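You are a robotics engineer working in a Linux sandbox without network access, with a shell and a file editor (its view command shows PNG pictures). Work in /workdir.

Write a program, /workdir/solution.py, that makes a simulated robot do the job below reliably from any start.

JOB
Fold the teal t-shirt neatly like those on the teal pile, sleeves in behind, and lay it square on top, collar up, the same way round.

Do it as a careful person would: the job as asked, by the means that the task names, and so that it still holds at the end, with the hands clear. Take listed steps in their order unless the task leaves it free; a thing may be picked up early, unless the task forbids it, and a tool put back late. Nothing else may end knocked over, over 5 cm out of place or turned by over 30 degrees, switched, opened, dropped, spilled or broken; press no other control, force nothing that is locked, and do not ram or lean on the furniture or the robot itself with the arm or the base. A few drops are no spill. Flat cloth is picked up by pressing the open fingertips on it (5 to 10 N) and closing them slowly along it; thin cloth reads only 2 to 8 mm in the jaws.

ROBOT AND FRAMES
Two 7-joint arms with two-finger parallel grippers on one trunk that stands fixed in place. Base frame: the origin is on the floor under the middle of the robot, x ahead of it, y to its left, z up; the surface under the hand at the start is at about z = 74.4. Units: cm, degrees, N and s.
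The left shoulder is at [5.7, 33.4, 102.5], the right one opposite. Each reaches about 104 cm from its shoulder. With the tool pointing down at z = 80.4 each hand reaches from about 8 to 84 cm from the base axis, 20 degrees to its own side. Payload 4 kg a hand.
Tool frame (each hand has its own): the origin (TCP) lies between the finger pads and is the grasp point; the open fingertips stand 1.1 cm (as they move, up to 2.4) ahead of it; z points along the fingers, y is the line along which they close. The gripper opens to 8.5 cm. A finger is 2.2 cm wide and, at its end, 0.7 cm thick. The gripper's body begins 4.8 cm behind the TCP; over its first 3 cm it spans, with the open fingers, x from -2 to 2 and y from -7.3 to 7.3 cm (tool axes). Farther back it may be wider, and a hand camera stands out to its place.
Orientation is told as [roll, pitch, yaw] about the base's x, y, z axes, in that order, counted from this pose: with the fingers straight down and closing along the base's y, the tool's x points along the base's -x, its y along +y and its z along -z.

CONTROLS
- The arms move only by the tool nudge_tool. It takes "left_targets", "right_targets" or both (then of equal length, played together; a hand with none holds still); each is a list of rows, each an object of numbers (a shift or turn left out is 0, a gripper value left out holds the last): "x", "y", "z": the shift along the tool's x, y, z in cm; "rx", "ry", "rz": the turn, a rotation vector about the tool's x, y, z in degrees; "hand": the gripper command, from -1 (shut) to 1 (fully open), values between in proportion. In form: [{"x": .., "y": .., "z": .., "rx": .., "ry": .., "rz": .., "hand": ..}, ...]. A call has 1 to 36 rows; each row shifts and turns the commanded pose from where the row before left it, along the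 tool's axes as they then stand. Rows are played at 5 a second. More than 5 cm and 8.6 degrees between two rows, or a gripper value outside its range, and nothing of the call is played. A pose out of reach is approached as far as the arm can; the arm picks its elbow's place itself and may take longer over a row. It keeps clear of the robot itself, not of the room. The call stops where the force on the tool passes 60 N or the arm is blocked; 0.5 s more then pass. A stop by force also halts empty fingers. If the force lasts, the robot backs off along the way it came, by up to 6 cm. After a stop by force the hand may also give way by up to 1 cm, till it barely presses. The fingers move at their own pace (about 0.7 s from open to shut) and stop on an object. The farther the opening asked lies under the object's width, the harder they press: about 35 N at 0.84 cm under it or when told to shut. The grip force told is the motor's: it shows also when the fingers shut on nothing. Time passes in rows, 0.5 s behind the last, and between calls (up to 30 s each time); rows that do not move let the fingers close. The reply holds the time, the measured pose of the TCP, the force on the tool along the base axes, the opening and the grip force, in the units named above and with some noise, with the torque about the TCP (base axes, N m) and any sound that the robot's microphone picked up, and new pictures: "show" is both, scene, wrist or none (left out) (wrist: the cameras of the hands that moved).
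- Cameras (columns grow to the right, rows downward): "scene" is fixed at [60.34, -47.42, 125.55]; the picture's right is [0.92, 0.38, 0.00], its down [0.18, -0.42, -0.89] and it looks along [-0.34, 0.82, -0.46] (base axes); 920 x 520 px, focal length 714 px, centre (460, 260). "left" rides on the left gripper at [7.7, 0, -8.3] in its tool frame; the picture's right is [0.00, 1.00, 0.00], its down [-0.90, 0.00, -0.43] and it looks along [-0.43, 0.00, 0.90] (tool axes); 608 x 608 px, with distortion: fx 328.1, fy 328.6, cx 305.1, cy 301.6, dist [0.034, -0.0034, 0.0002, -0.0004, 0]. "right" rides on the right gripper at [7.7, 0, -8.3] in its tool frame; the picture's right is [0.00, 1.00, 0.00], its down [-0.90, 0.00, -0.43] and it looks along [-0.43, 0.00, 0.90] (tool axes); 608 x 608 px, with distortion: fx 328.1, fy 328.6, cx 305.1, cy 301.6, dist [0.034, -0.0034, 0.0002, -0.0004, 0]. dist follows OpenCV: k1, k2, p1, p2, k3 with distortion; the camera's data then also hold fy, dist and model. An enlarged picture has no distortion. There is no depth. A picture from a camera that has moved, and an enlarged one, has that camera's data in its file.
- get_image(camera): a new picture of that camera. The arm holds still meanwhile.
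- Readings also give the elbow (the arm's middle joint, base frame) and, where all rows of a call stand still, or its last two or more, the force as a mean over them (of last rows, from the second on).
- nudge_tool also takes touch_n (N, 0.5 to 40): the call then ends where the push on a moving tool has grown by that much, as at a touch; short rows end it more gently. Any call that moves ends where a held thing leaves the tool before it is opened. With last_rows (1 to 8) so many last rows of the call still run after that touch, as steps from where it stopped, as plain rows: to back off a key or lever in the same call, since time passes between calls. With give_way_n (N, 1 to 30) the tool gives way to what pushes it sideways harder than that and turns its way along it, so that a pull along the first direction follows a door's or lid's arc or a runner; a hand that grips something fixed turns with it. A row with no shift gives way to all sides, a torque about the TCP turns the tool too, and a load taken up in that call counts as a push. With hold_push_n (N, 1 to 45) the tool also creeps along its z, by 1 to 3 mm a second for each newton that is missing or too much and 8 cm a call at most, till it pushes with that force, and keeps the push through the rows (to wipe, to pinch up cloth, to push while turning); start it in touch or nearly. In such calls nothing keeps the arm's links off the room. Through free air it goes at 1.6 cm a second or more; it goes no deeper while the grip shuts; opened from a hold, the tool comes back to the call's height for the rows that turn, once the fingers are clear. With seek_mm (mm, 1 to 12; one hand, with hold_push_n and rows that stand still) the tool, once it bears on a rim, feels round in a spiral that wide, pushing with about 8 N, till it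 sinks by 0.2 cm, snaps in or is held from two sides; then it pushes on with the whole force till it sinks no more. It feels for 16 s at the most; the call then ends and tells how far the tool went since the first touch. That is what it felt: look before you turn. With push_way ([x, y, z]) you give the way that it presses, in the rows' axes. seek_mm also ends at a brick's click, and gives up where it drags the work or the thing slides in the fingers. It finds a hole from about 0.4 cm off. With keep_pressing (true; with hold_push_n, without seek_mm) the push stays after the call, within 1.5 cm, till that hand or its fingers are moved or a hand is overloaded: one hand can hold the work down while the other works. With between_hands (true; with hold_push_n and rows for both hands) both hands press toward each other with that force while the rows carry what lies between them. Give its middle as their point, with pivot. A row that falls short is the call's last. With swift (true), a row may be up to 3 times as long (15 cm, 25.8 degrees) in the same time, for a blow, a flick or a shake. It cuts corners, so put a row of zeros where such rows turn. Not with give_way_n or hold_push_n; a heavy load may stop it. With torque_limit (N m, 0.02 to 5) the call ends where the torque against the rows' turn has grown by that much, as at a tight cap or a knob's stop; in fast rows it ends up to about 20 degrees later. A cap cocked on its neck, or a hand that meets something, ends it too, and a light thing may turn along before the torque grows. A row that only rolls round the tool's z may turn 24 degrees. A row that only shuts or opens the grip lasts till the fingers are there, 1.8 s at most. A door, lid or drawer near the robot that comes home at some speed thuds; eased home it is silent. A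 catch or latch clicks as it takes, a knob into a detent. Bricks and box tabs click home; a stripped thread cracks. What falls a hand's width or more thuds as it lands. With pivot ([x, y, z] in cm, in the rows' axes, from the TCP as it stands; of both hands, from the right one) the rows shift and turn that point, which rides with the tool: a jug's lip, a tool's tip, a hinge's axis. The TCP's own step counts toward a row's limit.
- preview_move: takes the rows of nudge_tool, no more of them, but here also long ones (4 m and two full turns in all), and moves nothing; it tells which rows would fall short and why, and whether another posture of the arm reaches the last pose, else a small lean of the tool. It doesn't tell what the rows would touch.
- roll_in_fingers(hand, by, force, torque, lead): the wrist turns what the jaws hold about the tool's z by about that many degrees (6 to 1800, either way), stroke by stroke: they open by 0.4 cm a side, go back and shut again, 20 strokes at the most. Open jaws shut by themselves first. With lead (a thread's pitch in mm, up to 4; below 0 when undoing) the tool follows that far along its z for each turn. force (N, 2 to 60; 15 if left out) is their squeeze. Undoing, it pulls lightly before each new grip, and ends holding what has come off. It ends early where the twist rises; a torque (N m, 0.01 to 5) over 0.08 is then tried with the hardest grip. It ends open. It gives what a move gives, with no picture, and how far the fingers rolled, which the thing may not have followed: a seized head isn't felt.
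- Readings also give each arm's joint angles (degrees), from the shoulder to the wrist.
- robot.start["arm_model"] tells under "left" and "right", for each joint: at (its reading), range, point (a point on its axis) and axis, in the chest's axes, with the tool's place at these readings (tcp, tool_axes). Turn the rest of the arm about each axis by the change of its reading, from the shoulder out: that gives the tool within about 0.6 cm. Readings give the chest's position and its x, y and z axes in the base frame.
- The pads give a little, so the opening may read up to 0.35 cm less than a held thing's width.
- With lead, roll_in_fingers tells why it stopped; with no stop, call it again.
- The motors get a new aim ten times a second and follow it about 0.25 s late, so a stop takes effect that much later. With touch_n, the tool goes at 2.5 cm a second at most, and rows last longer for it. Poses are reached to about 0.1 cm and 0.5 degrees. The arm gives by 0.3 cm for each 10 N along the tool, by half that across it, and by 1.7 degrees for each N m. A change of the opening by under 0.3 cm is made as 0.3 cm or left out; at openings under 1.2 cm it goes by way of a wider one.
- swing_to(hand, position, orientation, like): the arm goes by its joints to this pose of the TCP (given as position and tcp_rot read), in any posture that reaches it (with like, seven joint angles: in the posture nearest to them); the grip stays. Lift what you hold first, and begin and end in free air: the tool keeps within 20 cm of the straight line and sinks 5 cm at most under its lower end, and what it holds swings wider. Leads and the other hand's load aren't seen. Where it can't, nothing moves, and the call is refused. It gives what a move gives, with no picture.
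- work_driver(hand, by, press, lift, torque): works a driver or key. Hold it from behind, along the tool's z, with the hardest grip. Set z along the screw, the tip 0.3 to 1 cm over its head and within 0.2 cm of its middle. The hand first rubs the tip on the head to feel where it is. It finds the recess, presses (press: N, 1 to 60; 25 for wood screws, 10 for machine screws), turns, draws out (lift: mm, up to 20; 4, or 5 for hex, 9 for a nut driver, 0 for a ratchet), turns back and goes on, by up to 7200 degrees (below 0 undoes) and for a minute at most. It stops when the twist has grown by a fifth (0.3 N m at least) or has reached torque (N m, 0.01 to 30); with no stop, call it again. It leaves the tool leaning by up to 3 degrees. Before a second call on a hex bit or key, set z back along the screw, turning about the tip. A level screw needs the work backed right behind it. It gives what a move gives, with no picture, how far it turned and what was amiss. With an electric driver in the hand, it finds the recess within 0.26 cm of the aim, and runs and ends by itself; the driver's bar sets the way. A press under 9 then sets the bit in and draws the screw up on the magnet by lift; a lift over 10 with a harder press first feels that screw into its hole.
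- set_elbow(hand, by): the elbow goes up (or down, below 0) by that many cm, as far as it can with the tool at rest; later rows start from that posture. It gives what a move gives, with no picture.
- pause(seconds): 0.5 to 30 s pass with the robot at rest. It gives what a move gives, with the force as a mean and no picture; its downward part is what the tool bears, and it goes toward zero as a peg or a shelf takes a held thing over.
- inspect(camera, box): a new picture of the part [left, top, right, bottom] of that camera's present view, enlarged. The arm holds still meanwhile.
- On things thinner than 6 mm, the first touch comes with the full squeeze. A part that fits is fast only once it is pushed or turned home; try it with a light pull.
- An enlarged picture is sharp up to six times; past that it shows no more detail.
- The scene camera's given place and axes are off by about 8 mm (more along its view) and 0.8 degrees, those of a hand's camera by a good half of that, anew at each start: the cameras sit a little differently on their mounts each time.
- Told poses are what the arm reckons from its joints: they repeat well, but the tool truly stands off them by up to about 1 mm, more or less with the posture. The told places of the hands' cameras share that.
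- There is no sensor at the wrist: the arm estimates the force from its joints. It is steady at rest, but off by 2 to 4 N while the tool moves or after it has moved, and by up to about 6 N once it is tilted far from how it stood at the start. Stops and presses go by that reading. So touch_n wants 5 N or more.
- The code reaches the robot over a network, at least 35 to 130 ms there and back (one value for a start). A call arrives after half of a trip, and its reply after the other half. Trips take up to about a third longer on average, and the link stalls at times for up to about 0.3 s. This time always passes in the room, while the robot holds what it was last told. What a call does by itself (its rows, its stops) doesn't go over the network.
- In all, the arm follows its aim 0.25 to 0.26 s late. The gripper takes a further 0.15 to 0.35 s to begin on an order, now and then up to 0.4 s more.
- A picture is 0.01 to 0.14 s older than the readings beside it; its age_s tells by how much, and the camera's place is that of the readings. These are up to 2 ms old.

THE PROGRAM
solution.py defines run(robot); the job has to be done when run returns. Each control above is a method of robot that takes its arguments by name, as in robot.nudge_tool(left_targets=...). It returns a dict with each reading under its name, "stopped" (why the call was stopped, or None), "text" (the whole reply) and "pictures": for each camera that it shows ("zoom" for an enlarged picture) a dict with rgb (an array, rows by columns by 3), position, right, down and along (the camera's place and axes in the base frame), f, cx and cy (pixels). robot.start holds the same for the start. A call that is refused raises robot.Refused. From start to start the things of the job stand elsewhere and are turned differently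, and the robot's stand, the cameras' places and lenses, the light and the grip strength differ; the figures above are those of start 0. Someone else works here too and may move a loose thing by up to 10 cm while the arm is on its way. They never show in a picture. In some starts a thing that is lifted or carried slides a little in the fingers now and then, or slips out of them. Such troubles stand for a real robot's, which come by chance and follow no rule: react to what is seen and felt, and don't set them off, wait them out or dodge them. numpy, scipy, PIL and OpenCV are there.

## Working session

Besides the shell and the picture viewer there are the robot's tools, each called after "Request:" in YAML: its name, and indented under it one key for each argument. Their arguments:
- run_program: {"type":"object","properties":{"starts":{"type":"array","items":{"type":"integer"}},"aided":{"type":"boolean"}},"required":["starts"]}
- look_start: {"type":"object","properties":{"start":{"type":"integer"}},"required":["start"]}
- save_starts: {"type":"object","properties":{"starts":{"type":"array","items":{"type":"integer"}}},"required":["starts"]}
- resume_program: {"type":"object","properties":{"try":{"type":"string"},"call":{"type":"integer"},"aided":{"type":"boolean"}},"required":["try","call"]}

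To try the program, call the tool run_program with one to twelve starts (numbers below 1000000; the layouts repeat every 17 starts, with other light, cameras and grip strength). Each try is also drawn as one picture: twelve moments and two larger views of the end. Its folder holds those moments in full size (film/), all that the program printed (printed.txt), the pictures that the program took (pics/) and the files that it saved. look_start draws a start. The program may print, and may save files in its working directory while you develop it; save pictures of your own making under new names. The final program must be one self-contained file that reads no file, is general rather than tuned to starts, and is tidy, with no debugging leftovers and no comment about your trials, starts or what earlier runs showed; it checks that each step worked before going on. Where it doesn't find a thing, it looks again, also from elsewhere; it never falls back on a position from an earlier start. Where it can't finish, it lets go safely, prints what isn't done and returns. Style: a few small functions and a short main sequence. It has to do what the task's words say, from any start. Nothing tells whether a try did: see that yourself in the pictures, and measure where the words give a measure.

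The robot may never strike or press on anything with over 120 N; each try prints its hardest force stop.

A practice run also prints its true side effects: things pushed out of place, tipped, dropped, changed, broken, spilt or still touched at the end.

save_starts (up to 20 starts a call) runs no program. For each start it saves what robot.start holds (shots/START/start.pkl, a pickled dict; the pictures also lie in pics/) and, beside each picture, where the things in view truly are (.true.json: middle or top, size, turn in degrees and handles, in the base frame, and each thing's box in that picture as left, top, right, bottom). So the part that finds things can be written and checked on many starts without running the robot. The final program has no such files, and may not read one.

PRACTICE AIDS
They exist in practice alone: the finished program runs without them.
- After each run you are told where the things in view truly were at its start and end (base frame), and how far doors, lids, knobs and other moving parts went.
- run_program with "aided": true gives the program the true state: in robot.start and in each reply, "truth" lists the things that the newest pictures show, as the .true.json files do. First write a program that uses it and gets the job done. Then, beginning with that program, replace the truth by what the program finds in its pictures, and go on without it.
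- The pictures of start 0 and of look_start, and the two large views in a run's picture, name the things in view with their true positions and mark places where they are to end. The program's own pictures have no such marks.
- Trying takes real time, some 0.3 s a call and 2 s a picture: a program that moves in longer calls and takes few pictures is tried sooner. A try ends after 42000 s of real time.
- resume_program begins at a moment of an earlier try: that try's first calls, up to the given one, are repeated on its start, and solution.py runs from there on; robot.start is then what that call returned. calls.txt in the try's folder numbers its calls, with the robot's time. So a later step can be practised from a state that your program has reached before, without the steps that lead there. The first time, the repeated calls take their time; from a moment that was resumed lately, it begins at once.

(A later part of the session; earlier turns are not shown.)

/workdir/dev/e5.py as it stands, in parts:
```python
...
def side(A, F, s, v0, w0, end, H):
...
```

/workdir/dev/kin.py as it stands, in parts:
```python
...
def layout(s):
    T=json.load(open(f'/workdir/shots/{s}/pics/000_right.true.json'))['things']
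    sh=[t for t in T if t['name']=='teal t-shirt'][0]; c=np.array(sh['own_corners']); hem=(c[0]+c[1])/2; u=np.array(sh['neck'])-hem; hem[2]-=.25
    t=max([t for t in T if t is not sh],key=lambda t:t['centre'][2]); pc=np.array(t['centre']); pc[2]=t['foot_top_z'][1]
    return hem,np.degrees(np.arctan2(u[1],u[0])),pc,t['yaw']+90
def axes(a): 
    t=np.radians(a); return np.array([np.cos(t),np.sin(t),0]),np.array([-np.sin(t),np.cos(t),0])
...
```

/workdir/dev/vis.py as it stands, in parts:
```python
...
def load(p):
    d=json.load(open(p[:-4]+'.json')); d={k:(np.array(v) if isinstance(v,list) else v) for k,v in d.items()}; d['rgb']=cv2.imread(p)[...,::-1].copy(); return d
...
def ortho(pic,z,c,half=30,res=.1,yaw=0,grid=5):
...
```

Request:
run_program:
  starts: [4,6,7,8,9,16]
  aided: true

```text
start 4: the program ran to its end; ended at 101 s after 25 calls; force stops 0; side effects: none; picture: runs/007_start4/film.png
truly, at the start (base frame, cm): teal t-shirt middle [51.9, -9.6, 74.3], its own corners (two of the hem, then the upper outer ends) [[30.7, 4.4, 74.2], [32.2, -25.7, 74.3], [63.2, -32.1, 74.3], [60.8, 13.9, 74.3]], the middle of its top edge [69.9, -8.7, 74.2], 100% lying open; folded teal t-shirt middle [44.8, -51.5, 79.1], turned -116.0 degrees; folded teal t-shirt middle [44.0, -52.2, 77.1], turned -114.0 degrees; folded teal t-shirt middle [44.8, -51.8, 75.0], turned -117.0 degrees
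truly, at the end (base frame, cm): teal t-shirt middle [43.4, -50.9, 81.1], its own corners (two of the hem, then the upper outer ends) [[56.9, -46.1, 79.5], [47.4, -62.3, 80.9], [48.1, -55.0, 80.7], [48.5, -49.2, 81.7]], the middle of its top edge [52.1, -54.2, 80.7], 34% lying open; folded teal t-shirt middle [44.7, -51.5, 79.1], turned -116.0 degrees; folded teal t-shirt middle [44.0, -52.1, 77.1], turned -114.0 degrees; folded teal t-shirt middle [44.8, -51.8, 75.0], turned -117.0 degrees
er [[2.2, 6.9, 1.3], [2.3, -10.5, 1.6], [35.2, -10.3, 1.9], [34.5, 7.9, 0.6]] top 2.7 0.51
go         t=80.9 l [56.78, -2.65, 103.77] [-36.6, 33.4, 70.9] F[2.0, 1.5, -2.4] w0.32 g35 | r [57.58, -18.44, 103.87] [31.1, 16.9, -76.7] F[-1.3, 0.8, -0.1] w0.52 g35 | 
   TRUE own [[26.5, 5.9, 8.7], [25.5, -8.8, 10.3], [27.7, -3.2, 14.4], [29.5, 2.0, 16.6]] neck [29.8 -1.2 11. ] outer [[23.4, 7.0, 12.2], [22.6, -11.2, 11.4], [30.9, -11.5, 14.0], [34.1, 6.8, 13.8]] top 29.3 0.13
go         t=86.2 l [57.94, -48.61, 103.19] [-70.3, 15.6, 26.4] F[2.4, 2.1, -2.8] w0.29 g34 | r [51.94, -63.34, 104.28] [31.5, 17.5, -105.7] F[-1.1, 0.6, 0.8] w0.49 g35 | 
   TRUE own [[13.3, 8.1, 3.1], [12.1, -7.3, 4.6], [13.8, -1.1, 8.9], [16.2, 4.2, 11.2]] neck [17.   1.4  6. ] outer [[9.1, -9.8, 5.6], [17.0, -9.4, 8.3], [21.2, 9.1, 9.6], [10.2, 8.8, 6.5]] top 23.6 0.14
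go         t=89.2 l [55.23, -47.21, 96.29] [-57.6, 24.5, 31.3] F[3.1, 1.4, -3.3] w0.29 g34 | r [48.83, -61.85, 96.8] [31.6, 17.3, -105.6] F[-0.9, 1.0, 1.2] w0.49 g35 | 
   TRUE own [[10.2, 8.8, -4.4], [10.7, -7.6, -2.8], [11.2, -1.1, 1.4], [12.6, 4.0, 3.2]] neck [13.5  1.1 -1.7] outer [[7.6, -10.0, -2.1], [14.1, -9.6, -0.2], [17.0, 9.3, 1.5], [7.5, 9.3, -2.4]] top 16.1 0.13
go         t=94.0 l [39.42, -39.54, 83.67] [-25.1, 37.2, 48.0] F[3.3, 2.5, -0.5] w0.29 g35 | r [32.52, -53.8, 83.83] [21.2, 18.8, -109.2] F[-0.4, 0.3, 2.5] w0.49 g35 | 
   TRUE own [[8.5, 10.2, -0.6], [7.1, -8.6, 0.8], [4.4, -1.7, 0.6], [2.1, 3.8, 1.7]] neck [7.7 0.8 0.6] outer [[-9.7, -8.9, 1.6], [7.0, -10.3, -0.4], [8.5, 10.2, -0.6], [-9.2, 9.0, 0.6]] top 3.6 0.32
open       t=95.5 l [39.4, -39.53, 83.65] [-25.1, 37.2, 48.0] F[2.7, 2.3, -1.4] w3.01 g0 | r [32.52, -53.8, 83.74] [21.2, 18.8, -109.2] F[-1.3, 0.6, 1.1] w3.01 g0 | 
go         t=97.8 l [41.99, -34.17, 93.66] [-25.2, 37.2, 48.0] F[2.6, 1.8, -2.1] w3.01 g0 | r [29.81, -59.17, 93.74] [21.2, 18.8, -109.2] F[-0.3, 1.8, 1.1] w3.01 g0 | 
   TRUE own [[8.5, 10.2, -0.6], [7.1, -8.6, 0.8], [4.5, -1.7, 0.6], [2.3, 3.7, 1.6]] neck [7.7 0.8 0.6] outer [[-10.6, -9.2, 1.6], [7.0, -10.3, -0.5], [8.5, 10.2, -0.6], [-10.6, 7.8, 1.7]] top 3.8 0.34
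go         t=100.9 l [55.3, -29.92, 81.08] [0.2, 69.7, 64.1] F[2.8, 2.4, -2.1] w8.51 g0 | r [48.39, -53.21, 100.1] [-0.2, 15.0, -26.0] F[-0.8, 0.6, 0.5] w8.51 g0 | 
   TRUE own [[8.5, 10.2, -0.6], [7.1, -8.6, 0.8], [4.5, -1.7, 0.6], [2.3, 3.7, 1.6]] neck [7.7 0.8 0.6] outer [[-10.6, -9.2, 1.6], [7.0, -10.3, -0.5], [8.5, 10.2, -0.6], [-10.6, 7.8, 1.7]] top 3.8 0.34

start 6: the program ran to its end; ended at 86 s after 25 calls; force stops 0; side effects: none; picture: runs/007_start6/film.png
truly, at the start (base frame, cm): teal t-shirt middle [53.7, 4.9, 74.0], its own corners (two of the hem, then the upper outer ends) [[35.9, 23.0, 73.9], [31.1, -6.7, 74.0], [60.0, -19.5, 74.0], [67.3, 26.0, 74.0]], the middle of its top edge [71.5, 2.0, 73.9], 100% lying open; folded teal t-shirt middle [44.8, -43.7, 78.8], turned -84.0 degrees; folded teal t-shirt middle [44.7, -44.0, 76.8], turned -83.0 degrees; folded teal t-shirt middle [45.2, -43.4, 74.7], turned -85.0 degrees
truly, at the end (base frame, cm): teal t-shirt middle [42.7, -43.9, 81.0], its own corners (two of the hem, then the upper outer ends) [[51.0, -36.5, 80.5], [52.2, -50.1, 80.8], [47.7, -43.7, 80.3], [48.5, -42.7, 80.7]], the middle of its top edge [52.1, -43.2, 80.3], 31% lying open; folded teal t-shirt middle [44.4, -43.7, 78.8], turned -84.0 degrees; folded teal t-shirt middle [44.4, -44.1, 76.8], turned -83.0 degrees; folded teal t-shirt middle [45.2, -43.4, 74.7], turned -85.0 degrees
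36.4 -1.5  0.2] outer [[2.3, -10.2, 1.5], [35.5, -9.9, 1.3], [35.4, 6.8, 1.1], [2.7, 7.4, 1.4]] top 2.8 0.5
go         t=67.3 l [59.97, 10.41, 103.5] [-36.7, 34.2, 58.2] F[-0.2, 1.8, -2.5] w0.48 g40 | r [57.43, -4.43, 103.42] [30.8, 17.3, -88.7] F[-2.9, -2.5, -0.2] w0.48 g38 | 
   TRUE own [[26.3, 4.0, 10.0], [24.8, -5.7, 10.0], [27.9, -0.4, 15.5], [28.9, 1.2, 14.4]] neck [30.6 -1.6 10.7] outer [[22.5, -8.6, 10.6], [31.5, -9.8, 12.1], [33.5, 7.2, 12.9], [23.5, 8.0, 11.7]] top 29.3 0.13
go         t=72.5 l [55.65, -34.5, 103.78] [-37.0, 33.3, 73.0] F[0.5, 0.3, -1.4] w0.45 g40 | r [57.08, -49.44, 104.24] [32.0, 17.1, -74.0] F[-1.5, -3.0, 0.2] w0.48 g38 | 
   TRUE own [[12.6, 5.8, 4.2], [10.9, -4.3, 4.6], [14.1, 0.9, 10.2], [14.9, 2.3, 8.3]] neck [17.  -0.6  5.2] outer [[9.2, 8.7, 6.0], [8.3, -7.0, 5.4], [17.7, -9.0, 7.0], [19.4, 8.4, 7.1]] top 24.0 0.13
go         t=75.6 l [52.04, -35.07, 96.41] [-37.0, 33.9, 73.4] F[0.1, 2.3, -1.6] w0.45 g40 | r [53.63, -49.83, 96.64] [31.4, 17.0, -73.3] F[1.6, -4.1, -0.9] w0.48 g39 | 
   TRUE own [[11.0, 5.9, -2.9], [12.5, -5.2, -2.6], [11.5, 0.8, 2.6], [12.1, 1.8, 1.1]] neck [14.  -0.4 -2.1] outer [[7.2, 8.9, -1.7], [8.9, -8.8, 15.2], [15.0, -8.7, -0.4], [15.2, 9.6, 0.0]] top 16.3 0.12
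go         t=79.4 l [34.88, -36.74, 83.72] [-0.4, 40.1, 95.6] F[1.3, 1.3, 0.7] w0.45 g40 | r [36.33, -51.62, 83.72] [0.2, 19.9, -84.3] F[3.1, -2.1, 3.8] w0.45 g37 | 
   TRUE own [[6.9, 6.5, 0.7], [6.7, -7.1, 1.0], [2.9, -0.3, 0.5], [3.7, 0.6, 1.0]] neck [ 7.3 -0.3  0.5] outer [[-9.7, 8.2, 0.2], [-9.5, -8.8, 1.9], [6.3, -10.1, -0.1], [5.1, 11.2, 1.0]] top 3.6 0.3
open       t=80.8 l [34.86, -36.74, 83.57] [-0.3, 40.1, 95.6] F[0.3, 2.0, -1.8] w3.04 g0 | r [36.34, -51.57, 83.64] [0.1, 19.9, -84.3] F[1.1, -2.3, 1.2] w3.04 g0 | 
go         t=82.7 l [34.22, -30.82, 93.52] [-0.4, 40.1, 95.6] F[1.3, 1.0, -1.1] w3.04 g0 | r [37.01, -57.56, 93.66] [0.2, 20.0, -84.3] F[-0.2, -3.1, 0.0] w3.04 g0 | 
   TRUE own [[6.9, 6.5, 0.7], [6.7, -7.1, 1.0], [2.9, -0.3, 0.5], [3.8, 0.6, 0.9]] neck [ 7.3 -0.3  0.5] outer [[-10.3, 8.6, 2.0], [-10.0, -8.5, 1.6], [6.3, -10.1, -0.2], [5.2, 11.2, 1.0]] top 3.8 0.31
go         t=85.7 l [42.19, -19.7, 80.8] [0.7, 69.8, 96.8] F[0.4, 1.3, -0.7] w8.51 g0 | r [48.78, -43.3, 99.73] [0.2, 15.3, 6.0] F[1.3, -2.7, -2.0] w8.51 g0 | 
   TRUE own [[6.9, 6.5, 0.7], [6.7, -7.1, 1.0], [2.9, -0.3, 0.5], [3.8, 0.6, 0.9]] neck [ 7.3 -0.3  0.5] outer [[-10.3, 8.6, 2.0], [-10.0, -8.5, 1.6], [6.3, -10.1, -0.2], [5.2, 11.2, 1.0]] top 3.8 0.31

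start 7: the program ran to its end; ended at 84 s after 25 calls; force stops 0; side effects: none; picture: runs/007_start7/film.png
truly, at the start (base frame, cm): teal t-shirt middle [51.3, 8.4, 74.8], its own corners (two of the hem, then the upper outer ends) [[31.0, 23.7, 74.8], [30.6, -6.4, 74.9], [61.1, -14.8, 74.9], [61.7, 31.3, 74.9]], the middle of its top edge [69.3, 8.1, 74.8], 100% lying open; folded teal t-shirt middle [43.4, -35.9, 79.7], turned -127.0 degrees; folded teal t-shirt middle [42.3, -36.1, 77.6], turned -126.0 degrees; folded teal t-shirt middle [43.1, -35.8, 75.6], turned -129.0 degrees
truly, at the end (base frame, cm): teal t-shirt middle [41.4, -34.4, 81.9], its own corners (two of the hem, then the upper outer ends) [[52.2, -34.6, 81.7], [45.3, -43.2, 81.7], [43.6, -40.2, 81.2], [45.6, -36.0, 81.2]], the middle of its top edge [49.5, -39.9, 81.0], 32% lying open; folded teal t-shirt middle [43.4, -35.8, 79.7], turned -127.0 degrees; folded teal t-shirt middle [42.3, -36.1, 77.6], turned -126.0 degrees; folded teal t-shirt middle [43.1, -35.8, 75.6], turned -129.0 degrees
104.42] [31.0, 17.1, -80.9] F[-0.9, -0.8, -0.1] w0.68 g16 | 
   TRUE own [[26.0, 2.8, 10.7], [26.2, -5.6, 10.9], [26.7, -4.8, 15.4], [26.4, -0.9, 16.5]] neck [31.  -2.  11.6] outer [[24.3, 7.4, 11.3], [24.3, -9.3, 11.3], [34.8, -8.6, 15.6], [32.3, 7.3, 14.8]] top 29.8 0.14
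go         t=71.8 l [57.25, -36.18, 104.44] [-52.5, 27.2, 22.4] F[0.0, 0.9, -0.6] w0.68 g17 | r [48.36, -48.75, 104.96] [31.6, 17.3, -116.8] F[-1.7, 0.0, 1.2] w0.68 g15 | 
   TRUE own [[13.1, 4.9, 4.8], [12.6, -3.8, 5.4], [13.0, -3.1, 9.8], [13.3, 0.9, 10.7]] neck [17.5 -0.2  6.1] outer [[10.3, -7.4, 5.7], [20.2, -7.7, 10.2], [19.3, 9.1, 8.6], [11.4, 8.7, 5.5]] top 24.2 0.14
go         t=74.0 l [54.81, -34.39, 97.44] [-37.2, 33.9, 30.3] F[2.4, -2.3, 0.8] w0.68 g16 | r [45.6, -46.53, 97.49] [31.7, 17.1, -116.8] F[0.3, -1.1, 0.3] w0.68 g15 | 
   TRUE own [[11.5, 5.2, -1.9], [11.7, -4.4, -1.9], [10.9, -3.3, 2.3], [10.1, 0.9, 3.2]] neck [14.1 -0.5 -1.4] outer [[8.5, -8.4, 16.1], [16.6, -8.1, 2.7], [15.8, 9.1, 1.0], [8.4, 8.7, -1.9]] top 16.7 0.14
go         t=77.8 l [40.96, -23.79, 84.55] [0.0, 39.8, 52.8] F[2.3, -2.3, 1.3] w0.65 g16 | r [31.82, -36.18, 84.61] [0.4, 20.2, -126.5] F[0.2, -0.4, 2.0] w0.68 g15 | 
   TRUE own [[6.1, 6.4, 1.0], [5.9, -4.7, 1.0], [2.7, -3.3, 0.5], [1.8, 1.3, 0.6]] neck [7.2 0.6 0.6] outer [[-9.6, -8.5, 1.1], [6.1, -9.1, 0.4], [5.4, 10.3, 0.3], [-9.7, 9.0, 0.9]] top 3.8 0.29
open       t=79.0 l [40.94, -23.77, 84.42] [0.1, 39.8, 52.8] F[1.4, -2.4, 0.0] w3.04 g0 | r [31.83, -36.13, 84.52] [0.1, 20.2, -126.6] F[-0.7, 0.5, 1.2] w2.95 g0 | 
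go         t=80.7 l [44.54, -18.95, 94.52] [0.0, 39.8, 52.8] F[0.5, -3.3, 0.2] w3.04 g0 | r [28.19, -40.93, 94.57] [0.2, 20.3, -126.7] F[-0.4, -0.5, 0.5] w2.95 g0 | 
   TRUE own [[6.2, 6.3, 1.0], [5.9, -4.7, 1.0], [2.7, -3.3, 0.5], [1.8, 1.2, 0.5]] neck [7.3 0.5 0.3] outer [[-10.9, -8.6, 2.0], [6.1, -9.1, 0.3], [5.4, 10.3, 0.3], [-11.1, 8.1, 1.2]] top 3.5 0.32
go         t=84.0 l [56.71, -16.79, 82.57] [0.4, 67.7, 53.5] F[2.7, -1.7, 1.6] w8.47 g0 | r [46.63, -38.24, 100.65] [-0.1, 15.2, -36.9] F[-1.3, 0.8, 0.8] w8.52 g0 | 
   !!! SHORT left 1.4 [21.9, 97.3, -78.9, 1.2, 13.4, 99.9, 102.2] ['left hand out of reach, approached as far as the arm can: row 12 (row 12: joint 4 at its end (1 is at the shoulder); short by 1.4 cm and 2.0 degrees)']
   TRUE own [[6.2, 6.3, 1.0], [5.9, -4.7, 1.0], [2.7, -3.3, 0.5], [1.8, 1.2, 0.5]] neck [7.3 0.5 0.3] outer [[-10.9, -8.6, 2.0], [6.1, -9.1, 0.3], [5.4, 10.3, 0.3], [-11.1, 8.1, 1.2]] top 3.5 0.32

start 8: the program ran to its end; ended at 88 s after 25 calls; force stops 0; side effects: none; picture: runs/007_start8/film.png
truly, at the start (base frame, cm): teal t-shirt middle [51.9, 2.6, 74.8], its own corners (two of the hem, then the upper outer ends) [[27.5, 9.8, 74.7], [37.7, -18.5, 74.8], [69.2, -15.5, 74.9], [53.5, 27.7, 74.9]], the middle of its top edge [68.8, 8.8, 74.7], 100% lying open; folded teal t-shirt middle [59.0, -36.4, 79.6], turned -82.0 degrees; folded teal t-shirt middle [59.1, -37.1, 77.6], turned -81.0 degrees; folded teal t-shirt middle [59.6, -36.4, 75.6], turned -83.0 degrees
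truly, at the end (base frame, cm): teal t-shirt middle [57.7, -36.6, 81.7], its own corners (two of the hem, then the upper outer ends) [[66.1, -29.6, 81.8], [67.5, -44.3, 81.5], [63.6, -36.4, 81.3], [60.5, -30.9, 83.0]], the middle of its top edge [67.3, -35.3, 81.3], 32% lying open; folded teal t-shirt middle [59.0, -36.4, 79.6], turned -82.0 degrees; folded teal t-shirt middle [59.1, -37.1, 77.6], turned -81.0 degrees; folded teal t-shirt middle [59.6, -36.4, 75.6], turned -83.0 degrees
[1.8, 6.3, 0.4], [2.7, -10.6, 1.3], [35.0, -10.0, 1.8], [34.4, 7.9, 1.1]] top 2.8 0.5
go         t=69.6 l [54.55, 10.71, 104.38] [-36.8, 33.5, 87.1] F[-1.6, -2.3, -2.1] w0.43 g24 | r [59.68, -3.92, 104.33] [31.4, 17.4, -59.7] F[-0.4, -0.3, -2.8] w0.49 g38 | 
   TRUE own [[26.2, 2.9, 9.6], [26.2, -9.2, 10.0], [26.7, -1.9, 14.1], [29.7, 3.3, 17.3]] neck [29.1 -1.5 10.3] outer [[24.1, 6.3, 10.5], [23.0, -10.0, 11.0], [32.1, -10.6, 12.8], [34.5, 4.9, 13.8]] top 29.3 0.12
go         t=73.6 l [69.72, -26.7, 104.93] [-36.9, 33.7, 75.7] F[-1.4, -1.1, -2.6] w0.43 g24 | r [71.57, -41.9, 104.93] [31.3, 17.2, -71.8] F[0.3, -1.0, -2.4] w0.49 g38 | 
   TRUE own [[12.9, 4.9, 3.8], [13.0, -7.6, 4.3], [13.2, -0.2, 8.5], [16.1, 4.8, 11.5]] neck [15.7  0.   4.7] outer [[9.5, -8.0, 5.3], [18.3, -9.5, 7.5], [20.3, 7.2, 8.1], [10.7, 7.9, 4.8]] top 23.6 0.13
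go         t=76.8 l [65.85, -27.13, 97.58] [-37.0, 33.9, 75.2] F[-1.8, -1.5, -2.7] w0.43 g24 | r [68.09, -42.46, 97.54] [31.7, 17.0, -71.8] F[1.9, 1.2, -1.9] w0.49 g37 | 
   TRUE own [[11.5, 4.9, -3.2], [11.6, -8.0, -2.8], [10.6, -0.4, 1.1], [13.0, 4.9, 4.2]] neck [12.9  0.  -2.5] outer [[8.2, -8.8, -0.2], [15.3, -9.6, 0.3], [17.7, 6.8, 1.2], [8.5, 8.7, 6.8]] top 16.2 0.12
go         t=80.9 l [47.26, -29.83, 83.97] [-42.6, 31.9, 71.9] F[-1.6, -1.1, -1.3] w0.43 g24 | r [49.42, -45.08, 84.05] [36.6, 16.4, -70.3] F[3.8, 0.3, -1.7] w0.49 g38 | 
   TRUE own [[8.0, 5.7, 1.1], [7.3, -9.0, 0.8], [4.6, -0.6, 0.6], [2.2, 5.3, 2.3]] neck [ 8.4 -0.1  0.6] outer [[-9.3, 8.7, 0.7], [-10.0, -8.7, 2.1], [6.7, -10.6, -0.6], [7.4, 9.2, 0.7]] top 3.4 0.32
open       t=82.3 l [47.31, -29.8, 84.03] [-42.7, 31.9, 71.9] F[-2.0, -1.0, -1.6] w2.99 g0 | r [49.44, -45.06, 84.05] [36.6, 16.4, -70.2] F[3.4, 0.2, -2.7] w2.96 g0 | 
go         t=84.6 l [46.52, -23.91, 93.96] [-42.7, 32.0, 71.9] F[-1.5, -1.8, -3.7] w3.04 g0 | r [50.27, -50.97, 94.01] [36.6, 16.5, -70.2] F[0.6, -0.8, -3.0] w2.96 g0 | 
   TRUE own [[8.0, 5.7, 1.1], [7.3, -9.0, 0.8], [4.6, -0.6, 0.6], [2.3, 5.2, 2.3]] neck [ 8.4 -0.1  0.6] outer [[-10.6, 7.8, 1.4], [-10.5, -8.6, 1.5], [6.7, -10.6, -0.7], [7.5, 9.1, 0.7]] top 3.5 0.32
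go         t=88.5 l [55.55, -12.56, 81.66] [0.3, 70.0, 98.5] F[-3.2, -1.9, -1.9] w8.53 g0 | r [62.88, -35.89, 100.68] [0.1, 15.0, 7.8] F[1.3, 0.1, -1.8] w8.47 g0 | 
   TRUE own [[8.0, 5.7, 1.1], [7.3, -9.0, 0.8], [4.6, -0.6, 0.6], [2.3, 5.2, 2.3]] neck [ 8.4 -0.1  0.6] outer [[-10.6, 7.8, 1.4], [-10.5, -8.6, 1.5], [6.7, -10.6, -0.7], [7.5, 9.1, 0.7]] top 3.5 0.32

start 9: the program ran to its end; ended at 99 s after 25 calls; force stops 0; side effects: none; picture: runs/007_start9/film.png
truly, at the start (base frame, cm): teal t-shirt middle [50.6, 12.6, 73.2], its own corners (two of the hem, then the upper outer ends) [[29.7, 27.1, 73.2], [30.4, -3.0, 73.3], [61.2, -10.2, 73.3], [60.1, 35.8, 73.3]], the middle of its top edge [68.6, 13.0, 73.2], 100% lying open; folded teal t-shirt middle [49.1, -27.7, 78.1], turned -68.0 degrees; folded teal t-shirt middle [49.1, -28.0, 76.0], turned -67.0 degrees; folded teal t-shirt middle [49.4, -27.2, 74.0], turned -70.0 degrees
truly, at the end (base frame, cm): teal t-shirt middle [47.6, -28.1, 80.3], its own corners (two of the hem, then the upper outer ends) [[53.5, -18.3, 80.1], [57.9, -29.8, 80.6], [52.8, -26.3, 79.6], [51.9, -23.5, 80.4]], the middle of its top edge [56.6, -25.4, 80.0], 32% lying open; folded teal t-shirt middle [49.0, -27.8, 78.1], turned -68.0 degrees; folded teal t-shirt middle [49.1, -28.0, 76.0], turned -67.0 degrees; folded teal t-shirt middle [49.4, -27.2, 74.0], turned -70.0 degrees
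6.3 -2.1  0.2] outer [[1.9, -10.7, 1.1], [34.9, -11.2, 1.0], [35.0, 7.0, 0.9], [1.7, 7.0, 1.0]] top 2.5 0.51
go         t=81.1 l [55.62, 17.68, 103.07] [-33.5, 25.5, 75.4] F[-0.1, -1.0, 1.5] w0.60 g15 | r [55.99, 3.58, 103.04] [33.6, 25.8, -72.5] F[0.1, 0.9, 0.7] w0.60 g15 | 
   TRUE own [[25.6, 3.4, 10.0], [26.2, -6.4, 10.1], [26.6, -1.1, 15.1], [28.6, 1.5, 15.0]] neck [29.8 -2.3 10.7] outer [[23.6, -9.6, 10.6], [31.3, -12.3, 13.2], [32.8, 6.8, 13.2], [23.1, 7.0, 10.9]] top 29.4 0.13
go         t=84.5 l [57.32, -16.84, 103.44] [-33.8, 25.9, 95.9] F[-1.2, -0.3, 1.7] w0.53 g26 | r [62.52, -29.74, 103.41] [34.2, 25.8, -51.6] F[0.2, 1.0, 0.3] w0.60 g14 | 
   TRUE own [[11.1, 5.6, 4.2], [11.9, -4.4, 4.4], [12.5, 0.8, 9.3], [14.5, 3.6, 9.2]] neck [15.7 -0.3  5. ] outer [[8.8, 9.2, 5.3], [9.6, -7.4, 4.9], [16.7, -10.4, 7.5], [18.4, 9.1, 7.4]] top 23.7 0.13
go         t=87.1 l [54.05, -17.99, 95.89] [-33.5, 25.5, 95.8] F[0.2, -0.5, 1.7] w0.53 g26 | r [59.3, -31.16, 95.86] [33.3, 25.4, -52.1] F[1.3, 0.2, 1.7] w0.60 g15 | 
   TRUE own [[11.1, 6.1, -3.0], [11.8, -4.9, -3.0], [10.8, 0.7, 1.7], [12.1, 3.5, 1.8]] neck [13.  -0.4 -2.4] outer [[8.0, 9.5, 1.6], [8.8, -8.9, 15.2], [14.4, -10.2, 0.1], [16.0, 9.1, 0.2]] top 16.1 0.12
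go         t=91.0 l [38.06, -24.7, 83.03] [-0.1, 30.1, 112.2] F[2.7, 0.1, 4.3] w0.48 g26 | r [43.23, -37.73, 83.08] [0.1, 30.1, -68.0] F[1.5, 0.7, 3.9] w0.53 g26 | 
   TRUE own [[7.4, 7.1, 1.2], [7.2, -5.2, 1.7], [3.9, -0.1, 0.7], [4.0, 2.9, 1.5]] neck [ 7.7 -0.6  1.2] outer [[-9.7, 8.8, 0.8], [-9.4, -8.8, 2.2], [5.2, -11.4, 1.0], [6.4, 10.6, -0.7]] top 4.2 0.3
open       t=92.5 l [37.93, -24.74, 82.91] [-0.1, 30.1, 112.3] F[1.2, -0.4, 2.6] w2.99 g0 | r [43.19, -37.71, 82.98] [0.0, 30.2, -68.0] F[0.3, -0.6, 2.3] w2.99 g0 | 
go         t=95.3 l [35.71, -19.14, 92.92] [-0.1, 30.1, 112.3] F[1.3, -1.5, 2.9] w2.99 g0 | r [45.44, -43.28, 92.95] [0.0, 30.1, -68.0] F[0.9, -0.2, 1.9] w3.04 g0 | 
   TRUE own [[7.6, 7.1, 1.0], [7.4, -5.2, 1.5], [4.0, -0.1, 0.5], [4.2, 2.8, 1.3]] neck [ 7.8 -0.7  0.9] outer [[-10.0, 9.0, 1.0], [-10.6, -8.7, 1.3], [5.3, -11.4, 0.7], [6.5, 10.5, -1.0]] top 4.2 0.32
go         t=99.2 l [40.06, -5.62, 80.08] [-0.1, 70.2, 111.5] F[2.0, -1.1, 4.8] w8.51 g0 | r [52.76, -26.17, 99.02] [0.0, 15.1, 21.8] F[-0.4, -0.8, 2.4] w8.49 g0 | 
   TRUE own [[7.6, 7.1, 1.0], [7.4, -5.2, 1.5], [4.0, -0.1, 0.5], [4.2, 2.8, 1.3]] neck [ 7.8 -0.7  0.9] outer [[-10.0, 9.0, 1.0], [-10.6, -8.7, 1.3], [5.3, -11.4, 0.7], [6.5, 10.5, -1.0]] top 4.2 0.32

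start 16: the program ran to its end; ended at 96 s after 25 calls; force stops 0; side effects: none; picture: runs/007_start16/film.png
truly, at the start (base frame, cm): teal t-shirt middle [53.3, -6.3, 73.7], its own corners (two of the hem, then the upper outer ends) [[29.3, 2.2, 73.7], [38.1, -26.6, 73.8], [69.7, -25.4, 73.8], [56.3, 18.7, 73.8]], the middle of its top edge [70.6, -1.1, 73.7], 100% lying open; folded teal t-shirt middle [44.2, -49.6, 78.6], turned -70.0 degrees; folded teal t-shirt middle [44.2, -50.0, 76.5], turned -69.0 degrees; folded teal t-shirt middle [44.5, -49.1, 74.5], turned -71.0 degrees
truly, at the end (base frame, cm): teal t-shirt middle [42.5, -49.7, 80.7], its own corners (two of the hem, then the upper outer ends) [[49.2, -41.0, 80.4], [53.6, -53.2, 80.7], [46.4, -48.0, 80.6], [48.9, -47.9, 80.1]], the middle of its top edge [51.4, -46.2, 80.3], 31% lying open; folded teal t-shirt middle [44.1, -49.6, 78.6], turned -70.0 degrees; folded teal t-shirt middle [44.2, -50.0, 76.5], turned -69.0 degrees; folded teal t-shirt middle [44.5, -49.1, 74.5], turned -71.0 degrees
 neck [36.  -1.   0.2] outer [[2.3, 6.8, 1.0], [2.0, -11.0, 0.3], [34.4, -11.1, 1.0], [37.3, 3.6, 1.1]] top 2.8 0.5
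go         t=77.6 l [57.09, -0.06, 103.33] [-36.4, 33.4, 84.2] F[0.7, -0.7, 0.8] w0.54 g23 | r [60.68, -12.9, 103.32] [31.3, 17.4, -63.3] F[-1.3, -1.0, -3.9] w0.48 g33 | 
   TRUE own [[26.5, 3.4, 9.4], [26.3, -7.7, 9.7], [27.8, -1.6, 16.0], [26.9, -2.6, 13.4]] neck [28.4 -2.  10.8] outer [[23.5, 7.1, 10.8], [24.8, -10.7, 10.1], [30.6, -11.5, 13.4], [33.0, 5.6, 12.8]] top 29.1 0.12
go         t=82.2 l [52.73, -38.79, 103.9] [-37.2, 33.9, 86.8] F[1.7, -0.1, 0.3] w0.54 g23 | r [57.51, -51.4, 103.96] [31.8, 16.9, -59.3] F[-1.5, -0.2, -1.5] w0.48 g33 | 
   TRUE own [[12.7, 5.5, 3.9], [12.6, -5.7, 4.3], [14.0, 0.5, 10.6], [13.1, -0.2, 7.8]] neck [15.3  0.2  5.3] outer [[9.0, 8.3, 5.2], [11.1, -8.6, 4.7], [17.6, -9.4, 8.1], [19.0, 8.2, 7.4]] top 23.7 0.12
go         t=84.7 l [49.48, -40.02, 96.29] [-37.1, 34.0, 87.3] F[1.2, 0.5, -1.1] w0.54 g23 | r [53.95, -52.65, 96.45] [31.5, 17.0, -59.8] F[-0.1, -0.9, -2.0] w0.48 g33 | 
   TRUE own [[11.1, 5.6, -3.6], [10.9, -5.9, -3.2], [11.0, 0.5, 3.0], [10.7, -0.4, 0.3]] neck [12.4  0.1 -2.2] outer [[8.3, 9.3, 0.4], [8.1, -7.9, 9.0], [14.0, -9.6, 0.7], [16.1, 8.2, 0.0]] top 16.2 0.11
go         t=88.5 l [33.15, -46.07, 83.67] [-0.1, 40.1, 110.1] F[1.9, 1.0, 2.1] w0.51 g22 | r [37.74, -58.56, 83.46] [-0.2, 20.2, -70.0] F[-1.0, 0.0, 1.5] w0.48 g32 | 
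   TRUE own [[7.5, 6.4, 1.0], [7.6, -6.6, 1.3], [2.5, 0.8, 1.2], [4.9, 0.0, 0.7]] neck [7.8 0.8 0.9] outer [[-9.6, 8.7, 0.9], [-9.1, -8.7, 1.5], [7.0, -9.7, 0.9], [5.2, 11.6, 0.3]] top 3.5 0.3
open       t=90.5 l [33.09, -46.1, 83.4] [0.3, 39.9, 110.4] F[-1.6, 0.1, 0.3] w3.03 g0 | r [37.69, -58.59, 83.46] [-0.2, 20.2, -70.0] F[-2.3, -0.6, 0.8] w2.96 g0 | 
go         t=92.4 l [31.09, -40.42, 93.37] [0.3, 39.9, 110.5] F[0.6, 0.5, -1.0] w3.03 g0 | r [39.67, -64.21, 93.41] [-0.2, 20.2, -70.0] F[1.5, 1.3, -1.4] w2.96 g0 | 
   TRUE own [[7.6, 6.4, 0.8], [7.6, -6.6, 1.1], [2.6, 0.8, 1.0], [5.0, -0.0, 0.5]] neck [7.9 0.7 0.7] outer [[-10.5, 8.7, 2.0], [-9.9, -8.6, 1.1], [7.0, -9.7, 0.7], [5.9, 11.0, 0.7]] top 3.7 0.31
go         t=96.1 l [35.96, -27.25, 80.64] [-0.5, 69.8, 109.4] F[0.7, 1.4, -0.4] w8.53 g0 | r [47.88, -48.3, 99.54] [0.0, 15.0, 19.9] F[-1.1, -0.8, -2.2] w8.53 g0 | 
   TRUE own [[7.6, 6.4, 0.8], [7.6, -6.6, 1.1], [2.6, 0.8, 1.0], [5.0, -0.0, 0.5]] neck [7.9 0.7 0.7] outer [[-10.5, 8.7, 2.0], [-9.9, -8.6, 1.1], [7.0, -9.7, 0.7], [5.9, 11.0, 0.7]] top 3.7 0.31
```

```bash
cd /workdir; ls runs/007_start4/pics | grep left.png | tr '\n' ' '; python3 - <<'E'
import sys,glob; sys.path.insert(0,'dev')
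from vis import *; from kin import layout,axes
top=[];side=[];strip=[]
for s in (4,6,7,8,9,16):
    hem,yaw,pc,pa=layout(s); R=sorted(glob.glob(f'runs/007_start{s}/pics/*_right.png')); L=sorted(glob.glob(f'runs/007_start{s}/pics/*_left.png'))
    top.append(ortho(load(R[-1]),pc[2]+1.5,pc,15,.06,pa)); side.append(cv2.resize(load(L[-1])['rgb'][130:380,140:470],(500,380)))
    strip.append(ortho(load(L[2]),hem[2]+1,hem+20*axes(yaw)[0],24,.08,yaw)[:,150:450])
cv2.imwrite('/tmp/a.png',np.vstack([np.hstack(top[:3]),np.hstack(side[:3]),np.hstack(top[3:]),np.hstack(side[3:])])[...,::-1])
cv2.imwrite('/tmp/b.png',np.hstack(strip)[...,::-1])
E
for s in 4 6 7 8 9 16; do grep TRUE runs/007_start$s/printed.txt | head -2 | cut -c8-; done; grep -h swing runs/007_start*/printed.txt | cut -c1-20 | tr '\n' ' '
```

```text
000_left.png 012_left.png 021_left.png 022_left.png 023_left.png 024_left.png 025_left.png 026_left.png 027_left.png 029_left.png 030_left.png  own [[0.3, 2.1, 0.2], [0.1, -11.7, 0.9], [30.6, -19.7, 0.3], [30.1, -4.5, 0.1]] neck [38.1  2.7  0.2] outer [[0.1, 9.3, 1.5], [0.1, -11.7, 0.9], [30.6, -19.7, 0.3], [37.4, 10.1, 0.1]] top 1.9 0.73
 own [[0.1, 1.3, 0.2], [0.5, -5.6, 0.2], [30.6, 0.9, 1.2], [29.3, 1.8, 1.6]] neck [37.8 -1.3  0.2] outer [[0.2, 6.9, 0.9], [0.3, -10.5, 1.3], [36.9, -10.3, 1.6], [36.5, 7.5, 0.4]] top 2.5 0.57
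 own [[0.2, 2.5, 0.2], [-0.2, -11.5, 0.2], [30.4, -19.7, 0.3], [29.8, -4.5, 0.1]] neck [38.2  3.2  0.2] outer [[-0.2, -11.5, 0.2], [30.4, -19.7, 0.3], [39.4, 8.2, 0.2], [0.1, 9.4, 1.4]] top 2.0 0.74
 own [[0.2, 1.7, 0.2], [0.2, -4.8, 0.2], [29.1, 2.1, 1.0], [29.6, 3.3, 1.5]] neck [37.9 -1.6  0.5] outer [[0.2, -9.8, 1.4], [37.0, -10.0, 1.1], [37.2, 6.4, 1.0], [0.7, 7.2, 0.8]] top 2.5 0.55
 own [[0.2, 2.2, 0.2], [-0.0, -11.8, 0.2], [30.7, -19.6, 0.3], [29.9, -3.7, 0.1]] neck [38.1  3.5  0.2] outer [[-0.0, 9.1, 1.5], [-0.0, -11.8, 0.2], [30.7, -19.6, 0.3], [39.3, 8.4, 0.6]] top 2.2 0.73
 own [[0.3, 1.7, 0.2], [0.4, -4.7, 0.2], [26.6, -4.4, 0.1], [29.1, -2.8, 1.2]] neck [37.8 -1.3  0.2] outer [[0.3, 7.0, 1.1], [0.3, -10.2, 1.0], [36.9, -9.6, 1.7], [36.9, 7.2, 0.9]] top 2.9 0.55
 own [[-0.1, 2.4, 0.2], [-0.1, -11.6, 0.2], [30.7, -19.6, 0.3], [30.1, -4.8, 0.2]] neck [38.1  3.3  0.2] outer [[-0.1, 9.2, 1.5], [-0.1, -11.6, 0.2], [30.7, -19.6, 0.3], [39.3, 8.2, 0.5]] top 2.2 0.74
 own [[-0.0, 1.4, 0.2], [0.2, -4.7, 0.2], [30.3, 1.6, 1.4], [29.4, 3.9, 1.7]] neck [37.7 -1.4  0.2] outer [[0.2, 6.8, 1.1], [0.2, -10.0, 1.2], [36.4, -10.1, 1.5], [36.3, 7.4, 0.5]] top 2.6 0.55
 own [[0.4, 2.1, 0.2], [0.2, -11.9, 0.2], [30.9, -19.7, 0.3], [30.1, -4.4, 0.1]] neck [38.3  3.1  0.2] outer [[0.2, -11.9, 0.2], [30.9, -19.7, 0.3], [39.5, 8.2, 0.3], [0.4, 9.2, 1.5]] top 1.9 0.73
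 own [[0.3, 1.2, 0.2], [0.4, -5.0, 0.2], [30.8, 1.8, 1.6], [29.2, 3.6, 1.4]] neck [38.  -2.   0.2] outer [[0.3, -10.5, 1.0], [36.9, -11.0, 0.9], [36.6, 6.9, 0.7], [0.3, 6.7, 0.7]] top 2.4 0.56
 own [[0.2, 2.7, 0.2], [-0.1, -11.4, 0.2], [30.4, -19.6, 0.2], [29.6, -3.7, 0.1]] neck [38.4  2.9  0.2] outer [[0.1, 9.1, 1.1], [-0.1, -11.4, 0.2], [30.4, -19.6, 0.2], [39.6, 7.9, 0.4]] top 2.0 0.73
 own [[-0.1, 0.8, 0.2], [-0.1, -5.8, 0.2], [30.3, 1.1, 0.5], [30.2, -7.3, 0.1]] neck [37.8 -0.8  0.2] outer [[0.0, 6.3, 0.9], [0.1, -10.5, 0.2], [36.1, -10.8, 0.7], [37.1, 6.4, 1.0]] top 2.2 0.55
swing      t=4.1 l [ swing      t=18.4 l  swing      t=3.3 l [ swing      t=17.7 l  swing      t=1.3 l [ swing      t=2.8 l [ swing      t=2.9 l [ swing      t=5.7 l [ swing      t=3.4 l [ swing      t=6.3 l [ swing      t=14.8 l  swing      t=18.4 l  
```

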